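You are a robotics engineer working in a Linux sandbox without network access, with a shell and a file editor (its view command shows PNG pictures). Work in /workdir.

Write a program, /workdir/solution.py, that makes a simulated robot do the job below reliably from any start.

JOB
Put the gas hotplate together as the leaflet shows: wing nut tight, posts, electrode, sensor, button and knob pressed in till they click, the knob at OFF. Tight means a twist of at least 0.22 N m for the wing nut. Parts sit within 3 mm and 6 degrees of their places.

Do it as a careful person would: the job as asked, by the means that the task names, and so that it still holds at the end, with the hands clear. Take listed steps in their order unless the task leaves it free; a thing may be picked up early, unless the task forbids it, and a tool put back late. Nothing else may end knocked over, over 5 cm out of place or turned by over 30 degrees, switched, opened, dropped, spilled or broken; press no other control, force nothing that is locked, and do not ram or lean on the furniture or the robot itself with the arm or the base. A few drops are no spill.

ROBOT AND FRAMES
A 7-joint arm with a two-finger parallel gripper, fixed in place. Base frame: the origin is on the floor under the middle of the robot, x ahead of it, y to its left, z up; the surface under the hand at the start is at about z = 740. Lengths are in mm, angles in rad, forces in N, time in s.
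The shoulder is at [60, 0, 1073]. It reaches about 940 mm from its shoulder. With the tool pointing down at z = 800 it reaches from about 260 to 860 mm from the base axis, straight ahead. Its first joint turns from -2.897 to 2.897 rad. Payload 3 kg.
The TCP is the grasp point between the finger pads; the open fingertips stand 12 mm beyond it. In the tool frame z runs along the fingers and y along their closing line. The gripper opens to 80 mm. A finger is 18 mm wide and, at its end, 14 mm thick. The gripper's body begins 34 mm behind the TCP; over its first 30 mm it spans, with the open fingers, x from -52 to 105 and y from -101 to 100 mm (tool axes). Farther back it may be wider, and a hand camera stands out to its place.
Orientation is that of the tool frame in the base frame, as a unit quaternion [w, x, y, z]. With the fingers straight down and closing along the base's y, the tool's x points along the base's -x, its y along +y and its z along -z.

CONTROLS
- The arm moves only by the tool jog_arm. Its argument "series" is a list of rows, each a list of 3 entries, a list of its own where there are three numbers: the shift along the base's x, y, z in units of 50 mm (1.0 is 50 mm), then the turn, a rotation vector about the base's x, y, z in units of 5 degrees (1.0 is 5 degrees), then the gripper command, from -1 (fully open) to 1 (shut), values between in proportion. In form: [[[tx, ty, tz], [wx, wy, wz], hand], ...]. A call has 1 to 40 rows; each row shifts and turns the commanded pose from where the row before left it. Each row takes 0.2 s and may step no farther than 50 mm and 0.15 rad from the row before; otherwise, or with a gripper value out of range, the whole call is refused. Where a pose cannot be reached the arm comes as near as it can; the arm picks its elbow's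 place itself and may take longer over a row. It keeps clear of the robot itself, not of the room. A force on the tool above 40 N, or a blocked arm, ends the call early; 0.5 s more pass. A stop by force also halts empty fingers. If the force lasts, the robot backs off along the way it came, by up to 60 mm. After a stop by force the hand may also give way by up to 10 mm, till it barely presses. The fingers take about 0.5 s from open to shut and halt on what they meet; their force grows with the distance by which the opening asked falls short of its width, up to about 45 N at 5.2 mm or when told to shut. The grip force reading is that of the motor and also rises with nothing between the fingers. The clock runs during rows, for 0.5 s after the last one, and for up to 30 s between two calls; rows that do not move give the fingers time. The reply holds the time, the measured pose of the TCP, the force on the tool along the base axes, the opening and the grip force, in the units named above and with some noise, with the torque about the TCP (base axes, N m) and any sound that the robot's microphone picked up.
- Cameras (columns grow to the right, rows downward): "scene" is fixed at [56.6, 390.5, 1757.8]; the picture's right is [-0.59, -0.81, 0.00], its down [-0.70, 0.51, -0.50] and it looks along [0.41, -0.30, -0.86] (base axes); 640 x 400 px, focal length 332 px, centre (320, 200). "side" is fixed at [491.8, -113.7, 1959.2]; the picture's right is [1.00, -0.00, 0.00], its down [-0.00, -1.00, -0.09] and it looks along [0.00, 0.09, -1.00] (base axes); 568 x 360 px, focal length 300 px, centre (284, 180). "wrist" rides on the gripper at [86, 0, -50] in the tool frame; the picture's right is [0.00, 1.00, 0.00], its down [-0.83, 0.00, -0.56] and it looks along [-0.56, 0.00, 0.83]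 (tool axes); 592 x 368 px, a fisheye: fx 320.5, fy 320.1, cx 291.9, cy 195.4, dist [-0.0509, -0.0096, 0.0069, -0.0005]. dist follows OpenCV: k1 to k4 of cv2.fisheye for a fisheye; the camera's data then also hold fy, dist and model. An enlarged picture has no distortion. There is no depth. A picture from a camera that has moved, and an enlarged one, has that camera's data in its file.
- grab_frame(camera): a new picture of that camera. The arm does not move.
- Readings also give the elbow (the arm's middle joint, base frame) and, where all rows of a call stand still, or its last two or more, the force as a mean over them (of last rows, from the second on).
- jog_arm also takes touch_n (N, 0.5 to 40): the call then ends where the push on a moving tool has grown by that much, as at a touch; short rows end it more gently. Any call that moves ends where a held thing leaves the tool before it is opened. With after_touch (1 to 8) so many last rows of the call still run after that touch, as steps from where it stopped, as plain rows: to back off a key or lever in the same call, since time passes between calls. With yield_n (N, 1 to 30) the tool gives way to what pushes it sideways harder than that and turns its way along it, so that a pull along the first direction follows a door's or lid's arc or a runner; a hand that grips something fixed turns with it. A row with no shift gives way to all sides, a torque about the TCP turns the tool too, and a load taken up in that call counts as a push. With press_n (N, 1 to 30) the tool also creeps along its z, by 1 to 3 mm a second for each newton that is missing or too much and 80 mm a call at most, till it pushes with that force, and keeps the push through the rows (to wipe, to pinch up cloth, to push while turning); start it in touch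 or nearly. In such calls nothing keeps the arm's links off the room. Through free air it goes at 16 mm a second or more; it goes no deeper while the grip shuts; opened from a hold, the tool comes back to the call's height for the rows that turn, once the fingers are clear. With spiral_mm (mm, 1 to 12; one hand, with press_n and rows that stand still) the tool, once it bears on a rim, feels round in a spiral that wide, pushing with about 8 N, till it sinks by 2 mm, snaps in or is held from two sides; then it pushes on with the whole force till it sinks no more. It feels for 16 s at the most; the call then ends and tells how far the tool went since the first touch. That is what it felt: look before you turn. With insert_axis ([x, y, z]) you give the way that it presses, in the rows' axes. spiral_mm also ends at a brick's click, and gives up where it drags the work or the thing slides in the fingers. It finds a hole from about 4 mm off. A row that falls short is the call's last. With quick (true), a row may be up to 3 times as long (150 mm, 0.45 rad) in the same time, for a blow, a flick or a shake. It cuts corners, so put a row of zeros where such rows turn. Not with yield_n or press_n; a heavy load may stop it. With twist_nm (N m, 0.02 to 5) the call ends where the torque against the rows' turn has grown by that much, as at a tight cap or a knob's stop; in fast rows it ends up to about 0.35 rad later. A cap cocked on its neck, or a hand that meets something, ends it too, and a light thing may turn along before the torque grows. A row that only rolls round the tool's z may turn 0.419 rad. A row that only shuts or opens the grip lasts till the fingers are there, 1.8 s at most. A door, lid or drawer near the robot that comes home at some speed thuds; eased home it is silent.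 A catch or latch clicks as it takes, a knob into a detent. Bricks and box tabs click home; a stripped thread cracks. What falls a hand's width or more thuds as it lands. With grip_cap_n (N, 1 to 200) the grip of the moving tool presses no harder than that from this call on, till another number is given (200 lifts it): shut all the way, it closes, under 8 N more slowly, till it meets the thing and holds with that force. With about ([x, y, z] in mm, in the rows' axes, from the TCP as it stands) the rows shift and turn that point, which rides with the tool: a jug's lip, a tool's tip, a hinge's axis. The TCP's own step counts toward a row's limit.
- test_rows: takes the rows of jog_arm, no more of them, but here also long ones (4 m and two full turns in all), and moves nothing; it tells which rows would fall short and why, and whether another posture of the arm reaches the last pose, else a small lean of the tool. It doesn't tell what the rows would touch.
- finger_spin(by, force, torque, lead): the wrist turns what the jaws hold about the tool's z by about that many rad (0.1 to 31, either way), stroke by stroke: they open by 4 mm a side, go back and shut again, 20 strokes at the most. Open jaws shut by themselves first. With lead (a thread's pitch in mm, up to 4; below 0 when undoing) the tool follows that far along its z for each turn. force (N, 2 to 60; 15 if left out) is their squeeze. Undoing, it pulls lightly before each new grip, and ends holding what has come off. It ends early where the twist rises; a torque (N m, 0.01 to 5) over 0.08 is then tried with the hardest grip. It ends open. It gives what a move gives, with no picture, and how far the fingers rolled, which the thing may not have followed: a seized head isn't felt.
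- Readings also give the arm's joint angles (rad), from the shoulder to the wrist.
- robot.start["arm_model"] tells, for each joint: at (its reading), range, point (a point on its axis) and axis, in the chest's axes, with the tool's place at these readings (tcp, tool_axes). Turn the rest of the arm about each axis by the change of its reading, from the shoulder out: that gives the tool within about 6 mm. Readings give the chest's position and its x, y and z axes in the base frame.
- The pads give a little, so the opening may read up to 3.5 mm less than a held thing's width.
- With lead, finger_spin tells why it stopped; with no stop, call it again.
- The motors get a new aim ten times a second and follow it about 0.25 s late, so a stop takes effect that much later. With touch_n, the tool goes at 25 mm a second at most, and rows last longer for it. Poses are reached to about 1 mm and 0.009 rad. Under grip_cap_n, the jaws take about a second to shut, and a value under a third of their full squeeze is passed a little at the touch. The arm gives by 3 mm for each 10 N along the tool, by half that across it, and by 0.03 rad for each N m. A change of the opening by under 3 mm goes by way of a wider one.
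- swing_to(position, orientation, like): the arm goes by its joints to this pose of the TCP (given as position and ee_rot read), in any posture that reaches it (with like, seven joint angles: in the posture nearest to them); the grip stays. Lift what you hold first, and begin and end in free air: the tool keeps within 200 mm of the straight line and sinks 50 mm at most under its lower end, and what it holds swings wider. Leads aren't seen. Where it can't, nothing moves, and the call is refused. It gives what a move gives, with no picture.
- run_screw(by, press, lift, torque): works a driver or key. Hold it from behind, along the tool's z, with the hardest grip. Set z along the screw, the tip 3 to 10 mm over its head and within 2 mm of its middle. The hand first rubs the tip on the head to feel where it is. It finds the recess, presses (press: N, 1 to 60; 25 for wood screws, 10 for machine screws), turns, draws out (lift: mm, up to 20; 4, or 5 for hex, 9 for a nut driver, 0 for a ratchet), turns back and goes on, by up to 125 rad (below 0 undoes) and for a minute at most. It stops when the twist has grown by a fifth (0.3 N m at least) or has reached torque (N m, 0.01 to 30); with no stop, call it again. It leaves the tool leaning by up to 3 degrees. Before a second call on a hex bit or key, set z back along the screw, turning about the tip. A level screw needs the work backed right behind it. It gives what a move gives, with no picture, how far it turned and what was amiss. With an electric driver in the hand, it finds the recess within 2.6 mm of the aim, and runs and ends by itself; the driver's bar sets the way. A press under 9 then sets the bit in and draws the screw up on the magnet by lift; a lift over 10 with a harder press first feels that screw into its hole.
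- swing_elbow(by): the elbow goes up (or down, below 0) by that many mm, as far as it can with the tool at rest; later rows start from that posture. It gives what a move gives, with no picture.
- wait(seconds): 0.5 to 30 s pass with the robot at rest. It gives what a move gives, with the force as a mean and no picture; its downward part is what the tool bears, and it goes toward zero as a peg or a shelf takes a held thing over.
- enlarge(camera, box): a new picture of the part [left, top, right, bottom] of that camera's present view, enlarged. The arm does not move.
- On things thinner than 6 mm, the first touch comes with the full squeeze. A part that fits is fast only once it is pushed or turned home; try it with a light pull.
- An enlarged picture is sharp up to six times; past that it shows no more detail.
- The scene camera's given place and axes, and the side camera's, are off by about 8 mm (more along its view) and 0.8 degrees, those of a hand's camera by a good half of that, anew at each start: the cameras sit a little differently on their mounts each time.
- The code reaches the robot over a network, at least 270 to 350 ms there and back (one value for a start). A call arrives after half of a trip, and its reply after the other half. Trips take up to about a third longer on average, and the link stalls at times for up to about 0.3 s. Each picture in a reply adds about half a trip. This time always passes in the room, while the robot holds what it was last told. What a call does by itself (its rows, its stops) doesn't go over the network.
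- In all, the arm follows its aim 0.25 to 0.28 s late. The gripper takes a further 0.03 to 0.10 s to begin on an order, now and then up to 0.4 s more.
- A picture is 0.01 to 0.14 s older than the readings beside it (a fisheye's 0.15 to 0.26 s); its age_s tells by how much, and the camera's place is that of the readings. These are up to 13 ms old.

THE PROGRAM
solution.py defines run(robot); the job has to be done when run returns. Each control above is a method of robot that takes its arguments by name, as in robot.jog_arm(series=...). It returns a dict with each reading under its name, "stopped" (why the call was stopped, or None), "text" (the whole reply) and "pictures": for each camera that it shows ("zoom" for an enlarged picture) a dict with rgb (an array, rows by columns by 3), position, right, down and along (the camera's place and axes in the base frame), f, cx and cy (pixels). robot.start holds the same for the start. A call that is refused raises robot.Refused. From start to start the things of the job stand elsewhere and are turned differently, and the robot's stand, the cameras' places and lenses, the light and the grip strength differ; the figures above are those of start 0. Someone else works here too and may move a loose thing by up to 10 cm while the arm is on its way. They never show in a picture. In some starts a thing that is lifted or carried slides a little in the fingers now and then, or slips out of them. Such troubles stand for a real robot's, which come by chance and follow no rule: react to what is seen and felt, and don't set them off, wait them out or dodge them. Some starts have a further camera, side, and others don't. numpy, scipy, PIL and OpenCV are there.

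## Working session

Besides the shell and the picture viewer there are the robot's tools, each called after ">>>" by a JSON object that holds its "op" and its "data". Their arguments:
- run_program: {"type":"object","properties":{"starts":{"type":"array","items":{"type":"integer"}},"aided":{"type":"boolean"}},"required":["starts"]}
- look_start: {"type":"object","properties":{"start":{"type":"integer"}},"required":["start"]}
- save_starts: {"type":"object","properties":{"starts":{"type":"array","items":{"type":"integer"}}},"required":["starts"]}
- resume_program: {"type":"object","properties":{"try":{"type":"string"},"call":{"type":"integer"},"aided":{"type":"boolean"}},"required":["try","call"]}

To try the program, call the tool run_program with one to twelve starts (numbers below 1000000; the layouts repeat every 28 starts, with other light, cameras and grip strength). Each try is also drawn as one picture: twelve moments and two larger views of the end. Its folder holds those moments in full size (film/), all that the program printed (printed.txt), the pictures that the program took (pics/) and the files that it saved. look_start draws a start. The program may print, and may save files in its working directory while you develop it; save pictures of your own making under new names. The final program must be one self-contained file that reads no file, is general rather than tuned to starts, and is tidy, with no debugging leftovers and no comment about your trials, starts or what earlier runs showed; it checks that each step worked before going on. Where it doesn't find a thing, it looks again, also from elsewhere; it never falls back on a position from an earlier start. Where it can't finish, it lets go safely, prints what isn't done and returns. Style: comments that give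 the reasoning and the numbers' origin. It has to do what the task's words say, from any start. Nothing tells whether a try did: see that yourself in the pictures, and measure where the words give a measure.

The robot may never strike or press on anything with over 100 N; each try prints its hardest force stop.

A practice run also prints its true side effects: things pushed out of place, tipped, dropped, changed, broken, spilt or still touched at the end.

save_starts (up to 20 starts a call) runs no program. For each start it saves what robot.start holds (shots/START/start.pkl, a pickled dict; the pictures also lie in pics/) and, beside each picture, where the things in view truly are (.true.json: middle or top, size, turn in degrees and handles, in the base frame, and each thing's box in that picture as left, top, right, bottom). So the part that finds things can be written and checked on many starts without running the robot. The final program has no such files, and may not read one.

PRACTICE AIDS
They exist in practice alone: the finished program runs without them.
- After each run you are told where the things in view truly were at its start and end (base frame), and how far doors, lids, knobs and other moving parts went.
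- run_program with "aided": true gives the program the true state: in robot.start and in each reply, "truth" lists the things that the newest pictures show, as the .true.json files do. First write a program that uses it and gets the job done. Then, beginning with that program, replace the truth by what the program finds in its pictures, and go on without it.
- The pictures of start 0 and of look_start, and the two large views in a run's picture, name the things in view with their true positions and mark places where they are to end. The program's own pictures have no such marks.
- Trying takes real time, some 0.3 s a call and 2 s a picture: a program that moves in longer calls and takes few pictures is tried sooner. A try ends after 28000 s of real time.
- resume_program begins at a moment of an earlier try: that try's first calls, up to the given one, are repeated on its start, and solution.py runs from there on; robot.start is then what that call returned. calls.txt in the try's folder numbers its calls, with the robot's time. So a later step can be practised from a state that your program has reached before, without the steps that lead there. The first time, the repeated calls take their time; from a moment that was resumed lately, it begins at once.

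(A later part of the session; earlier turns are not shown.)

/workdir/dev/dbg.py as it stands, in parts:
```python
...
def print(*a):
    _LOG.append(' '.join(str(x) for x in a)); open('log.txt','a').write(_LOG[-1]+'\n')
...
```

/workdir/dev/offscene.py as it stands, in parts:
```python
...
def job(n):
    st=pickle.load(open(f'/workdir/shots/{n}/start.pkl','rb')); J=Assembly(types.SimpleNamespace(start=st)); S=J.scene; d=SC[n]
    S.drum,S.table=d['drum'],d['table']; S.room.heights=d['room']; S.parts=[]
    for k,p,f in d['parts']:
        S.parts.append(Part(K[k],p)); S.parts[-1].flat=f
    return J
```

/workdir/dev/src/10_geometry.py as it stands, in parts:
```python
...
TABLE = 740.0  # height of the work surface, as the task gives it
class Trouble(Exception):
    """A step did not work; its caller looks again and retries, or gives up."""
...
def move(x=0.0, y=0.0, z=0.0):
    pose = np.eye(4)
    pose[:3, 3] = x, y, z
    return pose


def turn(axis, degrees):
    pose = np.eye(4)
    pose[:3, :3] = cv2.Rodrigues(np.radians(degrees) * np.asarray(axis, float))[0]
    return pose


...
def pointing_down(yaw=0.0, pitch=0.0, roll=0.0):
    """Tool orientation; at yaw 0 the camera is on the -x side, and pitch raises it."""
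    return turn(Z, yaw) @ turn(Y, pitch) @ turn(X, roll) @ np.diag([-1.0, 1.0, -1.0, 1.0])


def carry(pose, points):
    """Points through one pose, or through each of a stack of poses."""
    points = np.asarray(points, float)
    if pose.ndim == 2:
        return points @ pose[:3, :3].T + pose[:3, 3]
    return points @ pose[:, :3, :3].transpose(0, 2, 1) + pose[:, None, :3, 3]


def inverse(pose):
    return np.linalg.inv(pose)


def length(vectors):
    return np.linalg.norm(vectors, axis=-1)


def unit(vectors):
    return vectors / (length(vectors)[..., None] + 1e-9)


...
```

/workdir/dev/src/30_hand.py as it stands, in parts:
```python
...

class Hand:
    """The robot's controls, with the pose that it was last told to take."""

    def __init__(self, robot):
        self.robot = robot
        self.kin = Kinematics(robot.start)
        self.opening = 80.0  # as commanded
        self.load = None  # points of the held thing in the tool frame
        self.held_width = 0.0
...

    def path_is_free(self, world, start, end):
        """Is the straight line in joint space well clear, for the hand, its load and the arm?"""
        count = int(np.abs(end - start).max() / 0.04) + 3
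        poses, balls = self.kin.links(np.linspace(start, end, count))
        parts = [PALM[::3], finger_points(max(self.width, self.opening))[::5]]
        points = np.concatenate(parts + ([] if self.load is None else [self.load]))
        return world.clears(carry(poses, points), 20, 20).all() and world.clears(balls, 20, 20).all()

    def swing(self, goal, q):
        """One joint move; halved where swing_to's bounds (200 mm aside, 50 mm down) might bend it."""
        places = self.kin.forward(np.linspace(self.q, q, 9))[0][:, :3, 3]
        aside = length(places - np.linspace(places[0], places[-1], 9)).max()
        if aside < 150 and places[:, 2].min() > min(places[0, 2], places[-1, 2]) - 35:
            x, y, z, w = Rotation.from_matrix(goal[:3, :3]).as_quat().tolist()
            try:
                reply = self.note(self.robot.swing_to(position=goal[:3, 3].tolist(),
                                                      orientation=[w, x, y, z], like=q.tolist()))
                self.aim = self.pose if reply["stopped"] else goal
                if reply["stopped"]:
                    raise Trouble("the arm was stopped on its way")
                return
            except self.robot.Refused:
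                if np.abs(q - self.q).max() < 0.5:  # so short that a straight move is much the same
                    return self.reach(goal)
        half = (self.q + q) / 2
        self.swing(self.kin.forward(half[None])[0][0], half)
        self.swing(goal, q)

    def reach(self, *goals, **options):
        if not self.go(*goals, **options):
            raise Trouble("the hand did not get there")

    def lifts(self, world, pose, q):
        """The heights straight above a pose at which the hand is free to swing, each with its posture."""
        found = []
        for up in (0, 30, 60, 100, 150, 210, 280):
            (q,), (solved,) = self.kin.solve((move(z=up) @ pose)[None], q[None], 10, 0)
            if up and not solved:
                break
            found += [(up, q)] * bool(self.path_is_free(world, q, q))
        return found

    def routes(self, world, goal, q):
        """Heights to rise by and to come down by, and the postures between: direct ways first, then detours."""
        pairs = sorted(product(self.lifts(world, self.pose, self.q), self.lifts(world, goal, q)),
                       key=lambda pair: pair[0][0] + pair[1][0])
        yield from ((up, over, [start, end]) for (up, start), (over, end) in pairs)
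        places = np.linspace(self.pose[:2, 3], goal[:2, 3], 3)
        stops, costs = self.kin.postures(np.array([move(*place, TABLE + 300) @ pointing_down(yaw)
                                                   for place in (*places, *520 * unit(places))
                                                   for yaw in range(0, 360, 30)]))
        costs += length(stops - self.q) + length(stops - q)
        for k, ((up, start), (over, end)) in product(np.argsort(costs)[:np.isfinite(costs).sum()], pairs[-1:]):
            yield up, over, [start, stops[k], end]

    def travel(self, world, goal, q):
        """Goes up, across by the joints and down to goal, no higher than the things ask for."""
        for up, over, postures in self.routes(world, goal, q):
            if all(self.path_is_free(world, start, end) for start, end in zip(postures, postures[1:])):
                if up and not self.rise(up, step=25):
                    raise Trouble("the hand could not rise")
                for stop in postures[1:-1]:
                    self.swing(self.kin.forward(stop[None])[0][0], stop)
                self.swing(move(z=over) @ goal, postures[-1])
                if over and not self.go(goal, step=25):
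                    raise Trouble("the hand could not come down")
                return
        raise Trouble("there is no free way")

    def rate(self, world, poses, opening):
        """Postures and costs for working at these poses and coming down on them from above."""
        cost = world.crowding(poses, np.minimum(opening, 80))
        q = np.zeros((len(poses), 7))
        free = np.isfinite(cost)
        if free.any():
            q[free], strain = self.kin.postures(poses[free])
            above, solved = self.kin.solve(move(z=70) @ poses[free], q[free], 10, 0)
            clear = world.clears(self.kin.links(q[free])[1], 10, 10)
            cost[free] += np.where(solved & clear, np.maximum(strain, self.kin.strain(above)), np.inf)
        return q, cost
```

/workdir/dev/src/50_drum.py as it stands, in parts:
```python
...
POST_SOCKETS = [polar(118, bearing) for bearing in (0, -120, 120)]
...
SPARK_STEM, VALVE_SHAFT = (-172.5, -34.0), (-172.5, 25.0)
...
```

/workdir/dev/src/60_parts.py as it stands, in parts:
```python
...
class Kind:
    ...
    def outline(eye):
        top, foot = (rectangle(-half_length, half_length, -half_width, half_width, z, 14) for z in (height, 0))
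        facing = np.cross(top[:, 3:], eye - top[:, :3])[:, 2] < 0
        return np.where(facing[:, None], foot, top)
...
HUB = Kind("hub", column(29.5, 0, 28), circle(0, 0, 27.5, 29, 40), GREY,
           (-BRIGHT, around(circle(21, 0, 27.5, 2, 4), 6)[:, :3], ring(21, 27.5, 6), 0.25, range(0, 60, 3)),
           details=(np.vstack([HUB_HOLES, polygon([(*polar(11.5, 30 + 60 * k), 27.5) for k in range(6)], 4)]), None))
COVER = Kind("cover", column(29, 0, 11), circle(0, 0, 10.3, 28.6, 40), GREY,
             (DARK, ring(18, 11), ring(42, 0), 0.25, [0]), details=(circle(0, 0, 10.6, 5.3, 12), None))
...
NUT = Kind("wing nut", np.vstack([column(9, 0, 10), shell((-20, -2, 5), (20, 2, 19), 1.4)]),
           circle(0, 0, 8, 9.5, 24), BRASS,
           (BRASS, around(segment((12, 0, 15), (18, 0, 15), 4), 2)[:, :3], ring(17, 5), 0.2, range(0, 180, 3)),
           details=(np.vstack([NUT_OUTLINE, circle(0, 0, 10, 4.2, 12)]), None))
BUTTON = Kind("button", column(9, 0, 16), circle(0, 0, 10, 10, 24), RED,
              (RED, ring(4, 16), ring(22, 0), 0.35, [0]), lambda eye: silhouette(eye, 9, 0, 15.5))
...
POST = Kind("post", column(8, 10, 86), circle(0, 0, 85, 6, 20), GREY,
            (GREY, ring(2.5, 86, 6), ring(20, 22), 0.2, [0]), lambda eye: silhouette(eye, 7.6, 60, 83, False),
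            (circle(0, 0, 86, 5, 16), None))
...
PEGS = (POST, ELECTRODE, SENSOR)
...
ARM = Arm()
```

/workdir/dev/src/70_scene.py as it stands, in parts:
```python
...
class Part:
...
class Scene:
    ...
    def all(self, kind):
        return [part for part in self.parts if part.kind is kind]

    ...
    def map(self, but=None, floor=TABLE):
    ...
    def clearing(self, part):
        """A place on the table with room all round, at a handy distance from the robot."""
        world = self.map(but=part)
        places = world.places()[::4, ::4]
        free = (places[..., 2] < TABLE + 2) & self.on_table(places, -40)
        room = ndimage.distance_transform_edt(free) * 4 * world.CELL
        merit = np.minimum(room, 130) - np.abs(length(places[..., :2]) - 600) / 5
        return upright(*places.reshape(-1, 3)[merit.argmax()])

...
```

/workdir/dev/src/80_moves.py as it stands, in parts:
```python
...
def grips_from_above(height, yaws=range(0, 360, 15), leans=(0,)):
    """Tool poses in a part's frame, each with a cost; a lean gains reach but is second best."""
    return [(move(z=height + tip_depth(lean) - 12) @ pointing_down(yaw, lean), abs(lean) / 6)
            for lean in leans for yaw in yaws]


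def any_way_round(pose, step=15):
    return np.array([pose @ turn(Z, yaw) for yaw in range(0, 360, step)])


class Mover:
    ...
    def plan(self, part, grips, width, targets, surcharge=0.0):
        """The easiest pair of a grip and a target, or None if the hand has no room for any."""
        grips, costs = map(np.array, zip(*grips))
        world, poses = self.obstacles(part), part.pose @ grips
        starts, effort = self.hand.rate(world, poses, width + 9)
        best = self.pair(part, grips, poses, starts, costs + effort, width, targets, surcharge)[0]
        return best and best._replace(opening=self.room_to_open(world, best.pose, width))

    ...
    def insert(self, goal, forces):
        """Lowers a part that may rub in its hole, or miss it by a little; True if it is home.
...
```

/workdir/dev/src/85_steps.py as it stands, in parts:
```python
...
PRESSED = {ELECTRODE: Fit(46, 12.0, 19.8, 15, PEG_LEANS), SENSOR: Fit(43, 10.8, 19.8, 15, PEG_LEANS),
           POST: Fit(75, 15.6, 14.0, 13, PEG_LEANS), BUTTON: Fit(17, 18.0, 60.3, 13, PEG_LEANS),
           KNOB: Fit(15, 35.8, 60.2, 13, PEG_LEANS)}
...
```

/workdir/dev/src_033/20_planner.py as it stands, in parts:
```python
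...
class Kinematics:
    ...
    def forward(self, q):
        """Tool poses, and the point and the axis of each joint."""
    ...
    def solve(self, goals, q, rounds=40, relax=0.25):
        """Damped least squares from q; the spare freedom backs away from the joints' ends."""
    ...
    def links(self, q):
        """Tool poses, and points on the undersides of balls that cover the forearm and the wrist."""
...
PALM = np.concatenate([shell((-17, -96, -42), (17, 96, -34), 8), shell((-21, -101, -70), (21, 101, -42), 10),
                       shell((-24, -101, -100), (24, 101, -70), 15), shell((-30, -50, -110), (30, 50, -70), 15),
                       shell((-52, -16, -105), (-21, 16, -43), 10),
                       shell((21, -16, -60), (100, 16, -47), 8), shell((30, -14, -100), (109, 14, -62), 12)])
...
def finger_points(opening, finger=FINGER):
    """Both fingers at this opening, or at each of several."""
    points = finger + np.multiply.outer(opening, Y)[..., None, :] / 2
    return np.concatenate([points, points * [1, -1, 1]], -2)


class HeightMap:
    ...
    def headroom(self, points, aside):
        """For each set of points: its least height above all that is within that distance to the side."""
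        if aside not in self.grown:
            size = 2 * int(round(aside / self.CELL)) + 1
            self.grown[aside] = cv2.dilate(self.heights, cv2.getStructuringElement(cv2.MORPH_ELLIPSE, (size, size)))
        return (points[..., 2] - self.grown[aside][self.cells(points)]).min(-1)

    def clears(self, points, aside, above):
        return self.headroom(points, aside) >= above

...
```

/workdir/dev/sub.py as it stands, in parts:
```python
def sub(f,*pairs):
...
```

```bash
cd /workdir; cat dev/offscene.py dev/sub.py /tmp/t3.py dev/hunts.py dev/g.sh; ls /tmp/*.py; ls runs | tail -12; tail -30 runs/036_start35/log.txt | cut -c1-200
```

```text
exec(open('/workdir/dev/off.py').read())
SC=pickle.load(open('/workdir/dev/sc2.pkl','rb')); K={k.name:k for k,_ in LOOSE+tuple((p,1) for p in PEGS)}
def job(n):
    st=pickle.load(open(f'/workdir/shots/{n}/start.pkl','rb')); J=Assembly(types.SimpleNamespace(start=st)); S=J.scene; d=SC[n]
    S.drum,S.table=d['drum'],d['table']; S.room.heights=d['room']; S.parts=[]
    for k,p,f in d['parts']:
        S.parts.append(Part(K[k],p)); S.parts[-1].flat=f
    return J
def sub(f,*pairs):
    p='/workdir/dev/src/'+f; s=open(p).read()
    for a,b in pairs:
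        if isinstance(a,tuple):
            i=s.index(a[0]); j=s.index(a[1],i) if a[1] else len(s); s=s[:i]+b+s[j:]
        else:
            assert s.count(a)==1,(f,a,s.count(a)); s=s.replace(a,b)
    open(p,'w').write(s)
exec(open('/workdir/dev/hunts.py').read())
NM={'plate':'crepe'}
for a in sys.argv[1:]:
  run,ns=a.split(':')
  for n in map(int,ns.split(',')):
    d=H(run,n); k=d['kind']; B=BODIES[k]; t0=time.time()
    dark=d.get('dark',np.array([d['drum'][:2,3],carry(d['drum'],(12,397,0))[:2]]))
    F=B.find(d['views'],d['ground'],dark,d['centre'],d['reach'],d['seats']); f=F[0]; c=carry(f[1],B.middle)
    t=min(d['truth'],key=lambda t:length(t['centre']-c),default=None)
    other=[g[0] for g in F if length(carry(g[1],B.middle)-c)>12]
    print(run,n,k.name,d['reach'],'%.2f next %.2f'%(f[0],max(other+[0])),'tilt %.0f'%tilt_of(f[1]),(t['tilt'],np.array(t['centre'])-c) if t else '','%.0fs'%(time.time()-t0))
exec(open('/workdir/dev/off.py').read())
import zlib
KINDS={k.name:k for k in BODIES}
def H(run,n):
    d=pickle.loads(zlib.decompress(open(f'/workdir/runs/{run}/hunt{n:02d}.pkl','rb').read())); vs=[]
    for x in d['views']:
        lens=dict(x['lens'],rgb=x['rgb']); v=View.__new__(View); v.lens,v.rgb,v.pose,v.open=lens,x['rgb'],x['pose'],x['open']
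        v.tone=cv2.GaussianBlur(16*np.sqrt(v.rgb.astype(np.float32)+8),(0,0),0.7); logs=np.log(cv2.GaussianBlur(v.rgb.astype(np.float32),(0,0),0.9)+4)
        v.hues=logs@np.float32([[-1,0,1],[0,1,0],[1,-1,0]]).T; vs.append(v)
    d['views']=vs; W=HeightMap(); W.heights=d['ground']; d['ground']=W; d['kind']=KINDS[d['kind']]; return d
def crop(v,c,r=110,im=None,size=260):
    im=v.rgb if im is None else im; s=r*v.lens['f']/length(np.array(c)-v.pose[:3,3]); u=v.project(np.array(c,float))
    M=np.array([[size/2/s,0,size/2-u[0]*size/2/s],[0,size/2/s,size/2-u[1]*size/2/s]]); return cv2.warpAffine(im,M,(size,size))
#!/bin/bash
# troubles only, runs of equal lines folded
dev/f.sh $1 ${2:-100} | grep -v "^ \[[0-9]*\] \(find\|search\|plan\|held\|lower\|in hand\|grasp\|loc\|stock\|doubt\|drum\|INJECT\|heard\|spiral\|jog_arm\|set up\)" | uniq -c | sed -E 's/^ +1 //; s/^ +//'
/tmp/c.py
/tmp/m.py
/tmp/mk.py
/tmp/p.py
/tmp/p1.py
/tmp/p2.py
/tmp/p3.py
/tmp/p4.py
/tmp/t.py
/tmp/t1.py
/tmp/t2.py
/tmp/t3.py
/tmp/t4.py
/tmp/t5.py
/tmp/v.py
035_start10
035_start3
035_start7
035_start9
036_start30
036_start32
036_start33
036_start35
037_start34
037_start35
037_start36
037_start40
   [754 1837s] press [-0.2 -0.1  4.4]
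button: the button was hemmed in, and has been drawn clear
   [760 1850s] drum [569.8 371.3 739.7] 45.47
   [768 1860s] find 7 button 120 3 0.78 [-149.   45.   68.] no truth
   [776 1872s] find 8 button 20 3 0.69 [-149.   46.   68.] no truth
   [776 1872s] located button [-149.   46.   70.]  no truth
   [776 1872s] grasp button cost 0.3 tilt 0 open 36 
   [780 1884s] held w 18.0
   [786 1892s] in hand no truth w 18.0
   [787 1896s] lower 5.0 N gap 8.4 [ 0.3 -0.2  1.9] w 18.0
   [788 1913s] jog_arm ['position: [472.5, 229.7, 825.5]', 'wrist_force: [-1.2, -0.1, 4.7]', 'mean force: [-0.06, -0.23, 4.88]', 'wrist_torque: [0.0, 0.04, 0.0]', 'width: 18.0', 'gripper_force: 37.7',
   [788 1913s] spiral gap 8.2
   [789 1915s] lower 8.0 N gap 8.2 [ 0.  -0.1  3.1] w 18.0
   [790 1932s] jog_arm STOPPED stopped in row 7: the force on the tool passed its limit at 40 N (the readings are from after the stop); the commanded pose is now the measured one
   [790 1932s] jog_arm ['position: [473.2, 240.8, 820.6]', 'wrist_force: [-0.1, 0.4, 1.9]', 'mean force: [-0.04, 0.11, 7.87]', 'wrist_torque: [-0.01, 0.01, 0.03]', 'width: 18.0', 'gripper_force: 37.5'
   [790 1932s] spiral gap 3.3
   [791 1934s] lower 10.0 N gap 3.3 [-0.5  0.1 -0.1] w 18.0
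   [797 1946s] lower 10.0 N gap 0.3 [ 0.2 -0.3  2. ] w 0.0
   [803 1958s] lower 14.0 N gap 0.1 [-1.3 -0.3  2.9] w 0.0
   [809 1972s] lower 20.0 N gap 0.1 [-1.5 -0.8  4.8] w 0.0
button: the button does not click
   [815 1983s] drum [569.8 371.3 739.7] 45.47
   [823 1994s] find 9 button 120 3 0.80 [-157.  -23.   68.] no truth
   [831 2009s] find 10 button 20 3 0.71 [-158.  -24.   68.] no truth
   [831 2009s] located button [-158.  -24.   70.]  no truth
   [831 2009s] grasp button cost 0.3 tilt 0 open 44 
   [835 2024s] held w 17.8
   [840 2031s] in hand no truth w 17.8
!!! OVER BUDGET
   [841 2031s] end cpu 265 mem 300
```

```bash
cd /workdir; grep -n "post: done" runs/036_start35/log.txt | tail -1; awk '/post: done/{n++} n>=3' runs/036_start35/log.txt | cut -c1-170 | head -70; echo; awk '/post: done/{n++} n>=3' runs/037_start35/log.txt | cut -c1-170 | head -40; cat /tmp/t5.py; cat dev/off.py
```

```text
233:post: done
post: done
   [607 1510s] located button [-235.   48.   10.]  no truth
   [607 1510s] grasp button cost 8.9 tilt 20 open 44 
   [613 1524s] held w 17.9
button: there is no free way
   [615 1528s] jog_arm STOPPED stopped in row 4: the held thing left the tool; the commanded pose is now the measured one
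   [619 1534s] drum [569.8 371.3 739.7] 45.47
   [627 1545s] find 1 button 120 3 0.82 [-264.   23.    9.] no truth
   [635 1558s] find 2 button 20 3 0.61 [-265.   23.    9.] no truth
   [637 1563s] located button [-264.   23.   10.]  no truth
   [637 1563s] grasp button cost 8.3 tilt 20 open 44 
   [644 1577s] held w 18.2
   [650 1586s] in hand no truth w 18.1
   [651 1590s] lower 5.0 N gap 8.2 [-0.1 -0.3  0.8] w 18.1
   [652 1607s] jog_arm ['position: [472.0, 230.4, 827.1]', 'wrist_force: [-1.7, -0.5, 6.2]', 'mean force: [-0.26, -0.28, 5.1]', 'wrist_torque: [-0.02, 0.03, 0.0]', 'width
   [652 1607s] spiral gap 7.8
   [653 1609s] lower 8.0 N gap 7.8 [0.2 1.3 2.2] w 18.0
   [654 1618s] jog_arm STOPPED stopped in row 7: it sank and bears again, or is held from two sides; the commanded pose is now the measured one
   [654 1618s] jog_arm ['position: [472.2, 238.2, 818.5]', 'wrist_force: [0.1, 0.6, 2.1]', 'mean force: [-0.47, 0.19, 7.18]', 'wrist_torque: [0.02, 0.01, 0.0]', 'width: 1
   [654 1618s] spiral gap -0.8
   [655 1620s] lower 10.0 N gap -0.8 [ 0.2 -1.1  1.9] w 18.0
   [661 1632s] lower 10.0 N gap 0.3 [0.4 0.  2.1] w 0.2
   [667 1645s] lower 14.0 N gap -0.0 [0.4 0.1 1.6] w 0.2
   [673 1659s] lower 20.0 N gap 0.1 [-1.2 -0.2  5.2] w 0.2
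button: the button does not click
   [679 1670s] drum [569.8 371.3 739.7] 45.47
   [687 1682s] find 3 button 120 3 0.80 [-159.  -25.   68.] no truth
   [695 1695s] find 4 button 20 3 0.72 [-160.  -25.   68.] no truth
   [695 1695s] located button [-160.  -25.   70.]  no truth
   [695 1695s] grasp button cost 0.3 tilt 0 open 44 
   [699 1708s] held w 18.0
   [704 1714s] in hand no truth w 18.0
   [705 1718s] lower 5.0 N gap 8.3 [-0.2 -1.   0.6] w 18.0
   [706 1735s] jog_arm ['position: [472.1, 230.8, 825.3]', 'wrist_force: [-0.8, -0.6, 3.7]', 'mean force: [-0.14, -0.27, 4.95]', 'wrist_torque: [-0.03, 0.01, 0.01]', 'wid
   [706 1735s] spiral gap 7.9
   [707 1737s] lower 8.0 N gap 8.0 [0.8 0.2 2.6] w 18.0
   [708 1747s] jog_arm STOPPED stopped in row 7: it sank and bears again, or is held from two sides; the commanded pose is now the measured one
   [708 1747s] jog_arm ['position: [474.0, 237.4, 817.0]', 'wrist_force: [-0.1, 0.2, 1.9]', 'mean force: [-0.1, 0.25, 7.07]', 'wrist_torque: [0.0, -0.01, -0.01]', 'width:
   [708 1747s] spiral gap -0.4
   [709 1749s] lower 10.0 N gap -0.5 [-0.4  0.2  1.4] w 18.0
   [715 1760s] lower 10.0 N gap 0.4 [-0.4  0.3  0.8] w 0.4
   [721 1772s] lower 14.0 N gap 0.2 [-0.1  0.2  1.5] w 0.4
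   [727 1786s] lower 20.0 N gap 0.1 [-1.3 -1.5  6. ] w 0.4
button: the button does not click
   [733 1797s] drum [569.8 371.3 739.7] 45.47
   [741 1807s] find 5 button 120 3 0.78 [-158.  -26.   68.] no truth
   [749 1819s] find 6 button 20 3 0.61 [-158.  -27.   68.] no truth
   [749 1819s] located button [-158.  -27.   66.]  no truth
   [749 1819s] set upright button tilt 180
   [749 1819s] drag button cost 27.0 tilt 0 [ 9.4 71.4  0. ]
   [753 1835s] lower 2.0 N gap 0.9 [-0.5 -0.6  0. ] w 0.0
   [754 1837s] press [-0.2 -0.1  4.4]
button: the button was hemmed in, and has been drawn clear
   [760 1850s] drum [569.8 371.3 739.7] 45.47
   [768 1860s] find 7 button 120 3 0.78 [-149.   45.   68.] no truth
   [776 1872s] find 8 button 20 3 0.69 [-149.   46.   68.] no truth
   [776 1872s] located button [-149.   46.   70.]  no truth
   [776 1872s] grasp button cost 0.3 tilt 0 open 36 
   [780 1884s] held w 18.0
   [786 1892s] in hand no truth w 18.0
   [787 1896s] lower 5.0 N gap 8.4 [ 0.3 -0.2  1.9] w 18.0
   [788 1913s] jog_arm ['position: [472.5, 229.7, 825.5]', 'wrist_force: [-1.2, -0.1, 4.7]', 'mean force: [-0.06, -0.23, 4.88]', 'wrist_torque: [0.0, 0.04, 0.0]', 'width:
   [788 1913s] spiral gap 8.2
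   [789 1915s] lower 8.0 N gap 8.2 [ 0.  -0.1  3.1] w 18.0
   [790 1932s] jog_arm STOPPED stopped in row 7: the force on the tool passed its limit at 40 N (the readings are from after the stop); the commanded pose is now the meas
   [790 1932s] jog_arm ['position: [473.2, 240.8, 820.6]', 'wrist_force: [-0.1, 0.4, 1.9]', 'mean force: [-0.04, 0.11, 7.87]', 'wrist_torque: [-0.01, 0.01, 0.03]', 'width
   [790 1932s] spiral gap 3.3
   [791 1934s] lower 10.0 N gap 3.3 [-0.5  0.1 -0.1] w 18.0
   [797 1946s] lower 10.0 N gap 0.3 [ 0.2 -0.3  2. ] w 0.0
   [803 1958s] lower 14.0 N gap 0.1 [-1.3 -0.3  2.9] w 0.0

post: done
   [176 347s] located button [-236.   46.   11.]  no truth
   [176 347s] grasp button cost 8.9 tilt 20 open 44 
   [182 361s] held w 18.0
button: there is no free way
   [190 376s] drum [570.1 371.2 739.4] 44.95
   [198 388s] find 3 button 120 3 0.86 [-237.   46.    8.] no truth
   [206 401s] find 4 button 20 3 0.70 [-238.   46.    8.] no truth
   [208 407s] located button [-238.   46.   11.]  no truth
   [208 407s] grasp button cost 12.7 tilt 20 open 44 
   [214 420s] held w 17.9
button: there is no free way
   [222 435s] drum [570.1 371.2 739.4] 44.95
   [230 447s] find 5 button 120 3 0.86 [-237.   45.    8.] no truth
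   [238 461s] find 6 button 20 3 0.72 [-238.   45.    8.] no truth
   [240 466s] located button [-238.   44.   11.]  no truth
   [240 466s] grasp button cost 16.7 tilt 20 open 44 
   [246 479s] held w 18.2
button: there is no free way
   [254 494s] drum [570.1 371.2 739.4] 44.95
   [262 506s] find 7 button 120 3 0.77 [-237.   43.    9.] no truth
   [270 520s] find 8 button 20 3 0.76 [-238.   43.    8.] no truth
   [272 526s] located button [-238.   43.   11.]  no truth
   [272 526s] grasp button cost 20.7 tilt 20 open 44 
   [278 539s] held w 17.9
button: there is no free way
   [286 554s] drum [570.1 371.2 739.4] 44.95
   [294 566s] find 9 button 120 3 0.86 [-237.   42.    8.] no truth
   [302 580s] find 10 button 20 3 0.77 [-237.   42.    8.] no truth
   [304 586s] located button [-237.   42.   11.]  no truth
   [304 586s] grasp button cost 24.7 tilt 20 open 44 
   [311 600s] held w 17.8
button: there is no free way
   [319 615s] drum [570.1 371.2 739.4] 44.95
   [327 628s] find 11 button 120 3 0.85 [-236.   41.    8.] no truth
   [335 642s] find 12 button 20 3 0.67 [-237.   40.    8.] no truth
   [337 649s] located button [-237.   39.   11.]  no truth
   [337 649s] grasp button cost 28.7 tilt 20 open 44 
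   [344 663s] held w 17.7
button: there is no free way
exec(open('/workdir/dev/hunts.py').read())
import glob
ims=[]
for f in sorted(glob.glob('/workdir/runs/036*/still*.pkl')):
    d=pickle.loads(zlib.decompress(open(f,'rb').read())); x=d['views'][0]
    v=View.__new__(View); v.lens,v.rgb,v.pose,v.open=x['lens'],x['rgb'],x['pose'],x['open']
    v.tone=cv2.GaussianBlur(16*np.sqrt(v.rgb.astype(np.float32)+8),(0,0),0.7); v.hues=np.log(cv2.GaussianBlur(v.rgb.astype(np.float32),(0,0),0.9)+4)@np.float32([[-1,0,1],[0,1,0],[1,-1,0]]).T
    p=d['pose']; k=KINDS[d['kind']]
    if k is ARM and abs(p[2,0])>.9: continue
    if k is ARM:
        roll=ARM.uppermost(p); high=ARM.half_height(roll); face=placed(turn(X,roll),rectangle(-48.5,48.5,high-12.9,12.9-high,high-2.3,12)); o=lambda e:face
    else: o=k.outline
    out=[]
    for tint in (STEEL if k is ARM else k.tint,None):
        for sh in (0,10):
            p0=move(sh,sh*.3)@p
            q,s=fit([v],o,p0,(3,1,1,.01,1,1),(8,6,4,2.5,1.5,1,.7),tint); out.append('%.2f/%.1f'%(s,length((q-p0)[:3,3])))
    if not d['ok']: ims.append(cv2.resize(draw(v,o,p),(300,300)))
    if not d['ok'] or np.random.rand()<.3: print(f[18:],d['kind'],d['ok'],out)
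mont(ims,5)
import glob,pickle,time,types,sys
from PIL import Image
exec(''.join(open(f).read() for f in sorted(glob.glob('/workdir/dev/src/*.py'))))
np.set_printoptions(precision=1,suppress=True,linewidth=200)
LOGS={int(f.split('start')[1].split('/')[0]):f for f in glob.glob('/workdir/runs/0[12][09]_start*/log.pkl')}
def mkview(d,mount): return View(d['picture'],mount,types.SimpleNamespace(pose=d['pose'],width=d['width']))
def load(n):
    L=pickle.load(open(LOGS[n],'rb'))
    for k in L:
        if isinstance(L[k],list) and k!='truth': L[k]=[mkview(d,L['mount']) for d in L[k]]
    return L
def mont(ims,nc,out='/tmp/a.png',scale=1):
    ims=[np.clip(i,0,255).astype(np.uint8) for i in ims]
    if scale!=1: ims=[cv2.resize(i,None,fx=scale,fy=scale,interpolation=cv2.INTER_AREA) for i in ims]
    h=max(i.shape[0] for i in ims); w=max(i.shape[1] for i in ims)
    W=np.zeros((h*((len(ims)+nc-1)//nc),w*nc,3),np.uint8)
    for k,i in enumerate(ims):
        if i.ndim==2: i=np.dstack([i]*3)
        W[k//nc*h:k//nc*h+i.shape[0],k%nc*w:k%nc*w+i.shape[1]]=i
    Image.fromarray(W).save(out)
def draw(v,outline,pose,im=None,col=(255,0,255)):
    im=v.rgb.copy() if im is None else im
    for u in v.project(carry(pose,outline(carry(inverse(pose),v.pose[:3,3]))[:,:3])):
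        if np.abs(u).max()<5000: cv2.circle(im,(int(round(u[0]*16)),int(round(u[1]*16))),14,col,-1,cv2.LINE_AA,4)
    return im
def fit_shape(inst,make,par,slack=FLAT,sigmas=(4,3,2,1.5,1,1,.7,.7),free=None,tint=None):
    """inst: list of [views,pose]; make(par)->outline"""
    par=dict(par); keys=free or list(par)
    for sg in sigmas:
        H=np.eye(len(keys))*.3; g=np.zeros(len(keys)); sup=[]
        for it in inst:
            it[1],s=fit(it[0],make(par),it[1],slack,(sg,sg),tint); sup.append(s)
            for v in it[0]:
                e=carry(inverse(it[1]),v.pose[:3,3]); m=make(par)(e); P=carry(it[1],m[:,:3])
                px,n,off,w,seen=v.edges(P,m[:,3:]@it[1][:3,:3].T,np.ceil(2.5*sg+1),tint); J=[]
                for k in keys:
                    m2=make({**par,k:par[k]+.01})(e)
                    J.append(((v.project(carry(it[1],m2[:,:3]))[seen]-px)*n).sum(1)*100 if len(m2)==len(m) else 0*n[:,0])
                J=np.array(J).T; near=w*np.exp(-.5*(off/sg)**2); M=near.sum(1); t=(near*off).sum(1)/(M+1e-9); W=M/(M+.15)
                H+=(J.T*W)@J; g+=(J.T*W)@t
        for k,d in zip(keys,np.linalg.solve(H,g)): par[k]+=d
    print({k:round(float(x),2) for k,x in par.items()},np.round(sup,2).tolist()); return par
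def close(L,name): return [(k,L[k],[t for t in L['truth'] if tuple(t['centre'])==k[2]][0]) for k in L if isinstance(k,tuple) and name in k[1]]

def tpose(t,z=None): return upright(*t['centre'][:2],TABLE if z is None else z,t['yaw'])
def ortho(views,frame,xs,ys,cell,z):
    x,y=np.meshgrid(np.arange(*xs,cell),np.arange(*ys,cell)); acc=0;ws=0
    for v in views:
        px=v.project(carry(frame,np.stack([x,y,0*x+z],-1))); c=v.sample(v.rgb,px).astype(float); s=v.sample(v.open,px)>0; e=carry(inverse(frame),v.pose[:3,3])
        w=s*np.exp(-np.hypot(x-e[0],y-e[1])/15); acc=acc+c*w[...,None]; ws=ws+w
    return (acc/(ws[...,None]+1e-30))[::-1]
```

```bash
cd /workdir; cat > /tmp/t6.py <<'E'
exec(open('/workdir/dev/offscene.py').read())
J=job(7); S=J.scene; M=J.mover; Hn=J.hand
S.parts=[p for p in S.parts if p.kind not in (ARM,HUB,COVER,NUT)+PEGS]
for s in POST_SOCKETS:
    p=Part(POST,S.drum@move(*s,14)); p.fitted=True; S.parts.append(p)
b=S.all(BUTTON)[0]; print(b.pose[:3,3],carry(inverse(S.drum),b.centre))
how=PRESSED[BUTTON]; seat=S.drum@move(*SPARK_STEM,how.raised)
T=M.plan(b,grips_from_above(how.height,leans=how.leans),how.width,any_way_round(seat))
print(T.cost,T.start.round(2),T.pose[:3,2].round(2),Hn.kin.low,Hn.kin.high)
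np.set_printoptions(precision=2)
Hn.pose=Hn.aim=move(z=25)@T.pose; Hn.q=Hn.kin.solve(Hn.pose[None],T.start[None],10,0)[0][0]; Hn.width=18; Hn.opening=0
Hn.load=carry(inverse(T.grip),BUTTON.solid[::23])+10*Z; S.parts.remove(b); W=S.map()
q=Hn.q
for up in (0,30,60,100,150):
    (q,),(ok,)=Hn.kin.solve((move(z=up)@Hn.pose)[None],q[None],10,0); (q2,),(ok2,)=Hn.kin.solve((move(z=up)@Hn.pose)[None],q[None],40)
    poses,balls=Hn.kin.links(q[None])
    print(up,ok,q,ok2,q2,W.headroom(carry(poses,PALM),20),W.headroom(carry(poses,finger_points(18)),20),W.headroom(carry(poses,Hn.load),20),W.headroom(balls,20))
E
python3 /tmp/t6.py
```

```text
[369.2 237.2 740. ] [-237.1   46.4   10.2]
8.716056085511587 [ 1.2  0.4 -0.4  2.5  2.4  0.2  0.9] [ 0.2  0.2 -0.9] [-2.9 -1.7 -2.9  0.1 -2.9 -0.6 -3.6] [2.9 1.7 2.9 3.  2.9 3.1 2.1]
0 True [ 1.17  0.35 -0.33  2.53  2.33  0.11  0.92] True [ 1.1   0.35 -0.27  2.52  2.36  0.09  0.87] [22.27] [-26.77] [-44.25] [106.66]
30 True [ 1.1   0.25 -0.24  2.57  2.18  0.03  1.05] True [ 0.89  0.25 -0.06  2.54  2.29 -0.01  0.91] [52.27] [3.23] [-14.25] [136.66]
60 True [ 0.98  0.13 -0.08  2.66  1.86 -0.03  1.38] True [ 0.88  0.13  0.01  2.65  1.88 -0.04  1.36] [82.27] [33.23] [15.75] [166.66]
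100 False [ 0.69 -0.07  0.17  2.87  1.   -0.02  2.08] False [ 0.24 -0.08  0.63  2.85  1.11  0.02  2.08] [122.] [73.16] [55.19] [206.06]
150 False [-0.03 -0.4   0.88  2.87  1.04  0.33  2.08] True [-0.42 -0.79  1.28  2.82  1.41  0.72  2.05] [171.77] [123.4] [105.4] [256.41]
```

```bash
cd /workdir; cat > /tmp/p.py <<'E'
import sys; sys.path.insert(0,'/workdir/dev')
from sub import sub
sub('30_hand.py',
(('    def path_is_free','    def swing('),'''    def outline(self):
        """Points on the hand and on its load, in the tool frame."""
        parts = [PALM[::3], finger_points(max(self.width, self.opening))[::5]]
        return np.concatenate(parts + ([] if self.load is None else [self.load]))

    def path_is_free(self, world, start, end):
        """Is the straight line in joint space well clear, for the hand, its load and the arm?"""
        count = int(np.abs(end - start).max() / 0.04) + 3
        poses, balls = self.kin.links(np.linspace(start, end, count))
        return world.clears(carry(poses, self.outline()), 20, 20).all() and world.clears(balls, 20, 20).all()

'''),
(('    def lifts(','    def rate('),'''    def lifts(self, world, pose, q):
        """Ways up from a pose to where the hand is free to swing: each a list of poses, with its last posture.

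        They lead straight up as far as the arm can follow. Then the tool rights itself and makes for a handier reach.
        """
        found, way = [], []
        for up in (0, 25, 25, 25, 25, 50, 50, 75):
            pose = move(z=up) @ pose
            inward = 30 * np.sign(length(pose[:2, 3]) - HANDY) * unit(pose[:2, 3])
            righting = np.clip(np.degrees(np.cross(Z, -pose[2, :3])), -20, 20)
            options = np.array([move(*-shift * inward) @ pose @ turn(righting, share)
                                for shift, share in ((0, 0), (0, 0.5), (0, 1), (1, 0), (1, 1))])
            postures, solved = self.kin.solve(options, [q] * len(options), 10, 0)
            solved[1:] &= world.clears(carry(options[1:], self.outline()), 10, 10) & bool(up)
            if up and not solved.any():
                break
            pose, q = options[solved.argmax()], postures[solved.argmax()]
            way = way + [pose]
            found += [(way, q)] * bool(self.path_is_free(world, q, q))
        return found

    def routes(self, world, goal, q):
        """Ways up from here and from the goal, and the postures between: direct ones first, then detours."""
        pairs = sorted(product(self.lifts(world, self.aim, self.q), self.lifts(world, goal, q)),
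                       key=lambda pair: sum(way[-1][2, 3] for way, _ in pair))
        yield from ((up, down, [start, end]) for (up, start), (down, end) in pairs)
        places = np.linspace(self.pose[:2, 3], goal[:2, 3], 3)
        stops, costs = self.kin.postures(np.array([move(*place, TABLE + 300) @ pointing_down(yaw)
                                                   for place in (*places, *HANDY * unit(places))
                                                   for yaw in range(0, 360, 30)]))
        costs += length(stops - self.q) + length(stops - q)
        for k, ((up, start), (down, end)) in product(np.argsort(costs)[:np.isfinite(costs).sum()], pairs[-1:]):
            yield up, down, [start, stops[k], end]

    def travel(self, world, goal, q):
        """Goes up, across by the joints and down to goal, no higher than the things ask for."""
        for up, down, postures in self.routes(world, goal, q):
            if all(self.path_is_free(world, start, end) for start, end in zip(postures, postures[1:])):
                if up[1:]:
                    self.reach(*up[1:], step=26)
                for stop in postures[1:-1]:
                    self.swing(self.kin.forward(stop[None])[0][0], stop)
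                self.swing(down[-1], postures[-1])
                if down[1:]:
                    self.reach(*down[-2::-1], step=26)
                return
        raise Trouble("there is no free way")

'''),
('class Hand:','''HANDY = 550.0  # the distance from the base's axis at which the arm moves most freely


class Hand:'''))
sub('70_scene.py',('np.abs(length(places[..., :2]) - 600)','np.abs(length(places[..., :2]) - HANDY - 50)'))
E
python3 /tmp/p.py; cat >> /tmp/t6.py <<'E'
L=Hn.lifts(W,Hn.pose,Hn.q)
for way,q in L: print(len(way),way[-1][:3,3],way[-1][:3,2],q)
goal=move(z=44)@T.target@T.grip; qg=Hn.kin.solve(goal[None],T.end[None],10,0)[0][0]
for up,down,ps in Hn.routes(W,goal,qg):
    if all(Hn.path_is_free(W,a,b) for a,b in zip(ps,ps[1:])): print('route',len(up),len(down),len(ps)); break
E
python3 /tmp/t6.py; grep -l "find.*button" runs/*/log.txt; grep "find.*button" runs/03[1-47]*/log.txt | cut -c1-170 | head -50
```

```text
[369.2 237.2 740. ] [-237.1   46.4   10.2]
8.716056085511587 [ 1.2  0.4 -0.4  2.5  2.4  0.2  0.9] [ 0.2  0.2 -0.9] [-2.9 -1.7 -2.9  0.1 -2.9 -0.6 -3.6] [2.9 1.7 2.9 3.  2.9 3.1 2.1]
0 True [ 1.17  0.35 -0.33  2.53  2.33  0.11  0.92] True [ 1.1   0.35 -0.27  2.52  2.36  0.09  0.87] [22.27] [-26.77] [-44.25] [106.66]
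30 True [ 1.1   0.25 -0.24  2.57  2.18  0.03  1.05] True [ 0.89  0.25 -0.06  2.54  2.29 -0.01  0.91] [52.27] [3.23] [-14.25] [136.66]
60 True [ 0.98  0.13 -0.08  2.66  1.86 -0.03  1.38] True [ 0.88  0.13  0.01  2.65  1.88 -0.04  1.36] [82.27] [33.23] [15.75] [166.66]
100 False [ 0.69 -0.07  0.17  2.87  1.   -0.02  2.08] False [ 0.24 -0.08  0.63  2.85  1.11  0.02  2.08] [122.] [73.16] [55.19] [206.06]
150 False [-0.03 -0.4   0.88  2.87  1.04  0.33  2.08] True [-0.42 -0.79  1.28  2.82  1.41  0.72  2.05] [171.77] [123.4] [105.4] [256.41]
4 [369.16 237.24 859.35] [ 0.24  0.24 -0.94] [ 0.94  0.06 -0.03  2.74  1.57 -0.04  1.68]
route 4 2 2
runs/034_start11/log.txt
runs/034_start4/log.txt
runs/034_start6/log.txt
runs/034_start9/log.txt
runs/036_start35/log.txt
runs/037_start35/log.txt
runs/037_start36/log.txt
runs/037_start40/log.txt
runs/034_start11/log.txt:   [5357 10278s] find 414 button 120 3 0.96 [-172.  -35.   67.] no truth
runs/034_start11/log.txt:   [5365 10291s] find 415 button 20 3 0.90 [-172.  -35.   66.] no truth
runs/034_start11/log.txt:   [5407 10379s] find 416 button 120 3 0.96 [-172.  -35.   67.] no truth
runs/034_start11/log.txt:   [5415 10392s] find 417 button 20 3 0.86 [-171.  -35.   67.] no truth
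runs/034_start11/log.txt:   [5457 10482s] find 418 button 120 3 0.90 [-171.  -36.   66.] no truth
runs/034_start11/log.txt:   [5465 10495s] find 419 button 20 3 0.86 [-171.  -37.   67.] no truth
runs/034_start11/log.txt:   [5507 10587s] find 420 button 120 3 0.95 [-171.  -35.   66.] no truth
runs/034_start11/log.txt:   [5515 10601s] find 421 button 20 3 0.84 [-171.  -35.   67.] no truth
runs/034_start11/log.txt:   [5557 10691s] find 422 button 120 3 0.95 [-171.  -35.   67.] no truth
runs/034_start11/log.txt:   [5565 10704s] find 423 button 20 3 0.88 [-171.  -35.   67.] no truth
runs/034_start11/log.txt:   [5607 10792s] find 424 button 120 3 0.96 [-171.  -34.   66.] no truth
runs/034_start11/log.txt:   [5615 10805s] find 425 button 20 3 0.86 [-171.  -33.   67.] no truth
runs/034_start11/log.txt:   [5657 10890s] find 426 button 120 3 0.96 [-171.  -35.   66.] no truth
runs/034_start11/log.txt:   [5665 10902s] find 427 button 20 3 0.83 [-171.  -36.   66.] no truth
runs/034_start11/log.txt:   [5707 10985s] find 428 button 120 3 0.97 [-171.  -35.   67.] no truth
runs/034_start11/log.txt:   [5715 10996s] find 429 button 20 3 0.87 [-171.  -35.   67.] no truth
runs/034_start11/log.txt:   [5757 11080s] find 430 button 120 3 0.95 [-171.  -35.   66.] no truth
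runs/034_start11/log.txt:   [5765 11092s] find 431 button 20 3 0.85 [-171.  -36.   67.] no truth
runs/034_start11/log.txt:   [5807 11177s] find 432 button 120 3 0.92 [-172.  -35.   67.] no truth
runs/034_start11/log.txt:   [5815 11190s] find 433 button 20 3 0.88 [-172.  -35.   66.] no truth
runs/034_start11/log.txt:   [5857 11277s] find 434 button 120 3 0.96 [-172.  -36.   66.] no truth
runs/034_start11/log.txt:   [5865 11288s] find 435 button 20 3 0.84 [-172.  -35.   66.] no truth
runs/034_start4/log.txt:   [4517 8462s] find 374 button 120 3 0.98 [-171.  -34.   66.] no truth
runs/034_start4/log.txt:   [4525 8473s] find 375 button 20 3 0.87 [-171.  -33.   67.] no truth
runs/034_start4/log.txt:   [4538 8497s] find 376 button 120 3 0.97 [-171.  -34.   66.] no truth
runs/034_start4/log.txt:   [4546 8509s] find 377 button 20 3 0.86 [-171.  -34.   67.] no truth
runs/034_start4/log.txt:   [4559 8532s] find 378 button 120 3 0.99 [-170.  -34.   66.] no truth
runs/034_start4/log.txt:   [4567 8544s] find 379 button 20 3 0.81 [-171.  -33.   66.] no truth
runs/034_start4/log.txt:   [4580 8568s] find 380 button 120 3 0.99 [-170.  -34.   66.] no truth
runs/034_start4/log.txt:   [4588 8580s] find 381 button 20 3 0.87 [-171.  -34.   67.] no truth
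runs/034_start4/log.txt:   [4601 8605s] find 382 button 120 3 0.99 [-170.  -34.   66.] no truth
runs/034_start4/log.txt:   [4609 8618s] find 383 button 20 3 0.83 [-170.  -34.   66.] no truth
runs/034_start4/log.txt:   [4622 8644s] find 384 button 120 3 0.98 [-170.  -34.   66.] no truth
runs/034_start4/log.txt:   [4630 8656s] find 385 button 20 3 0.84 [-170.  -34.   67.] no truth
runs/034_start4/log.txt:   [4643 8682s] find 386 button 120 3 0.99 [-170.  -34.   66.] no truth
runs/034_start4/log.txt:   [4651 8696s] find 387 button 20 3 0.77 [-171.  -34.   66.] no truth
runs/034_start4/log.txt:   [4664 8725s] find 388 button 120 3 0.98 [-170.  -34.   67.] no truth
runs/034_start4/log.txt:   [4672 8738s] find 389 button 20 3 0.74 [-170.  -34.   65.] no truth
runs/034_start4/log.txt:   [4685 8762s] find 390 button 120 3 0.98 [-170.  -34.   66.] no truth
runs/034_start4/log.txt:   [4693 8773s] find 391 button 20 3 0.86 [-170.  -34.   66.] no truth
runs/034_start4/log.txt:   [4706 8797s] find 392 button 120 3 0.98 [-170.  -34.   66.] no truth
runs/034_start4/log.txt:   [4714 8808s] find 393 button 20 3 0.85 [-170.  -34.   67.] no truth
runs/034_start4/log.txt:   [4727 8832s] find 394 button 120 3 0.99 [-170.  -34.   66.] no truth
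runs/034_start4/log.txt:   [4735 8843s] find 395 button 20 3 0.88 [-170.  -34.   67.] no truth
runs/034_start6/log.txt:   [2780 5673s] find 154 button 120 3 0.82 [-141.   32.   66.] no truth
runs/034_start6/log.txt:   [2788 5684s] find 155 button 20 3 0.70 [-141.   32.   66.] no truth
runs/034_start6/log.txt:   [2798 5699s] find 156 button 120 3 0.83 [-141.   32.   67.] no truth
runs/034_start6/log.txt:   [2806 5710s] find 157 button 20 3 0.74 [-142.   32.   66.] no truth
runs/034_start6/log.txt:   [2816 5725s] find 158 button 120 3 0.82 [-141.   32.   67.] no truth
runs/034_start6/log.txt:   [2824 5737s] find 159 button 20 3 0.76 [-141.   32.   66.] no truth
```

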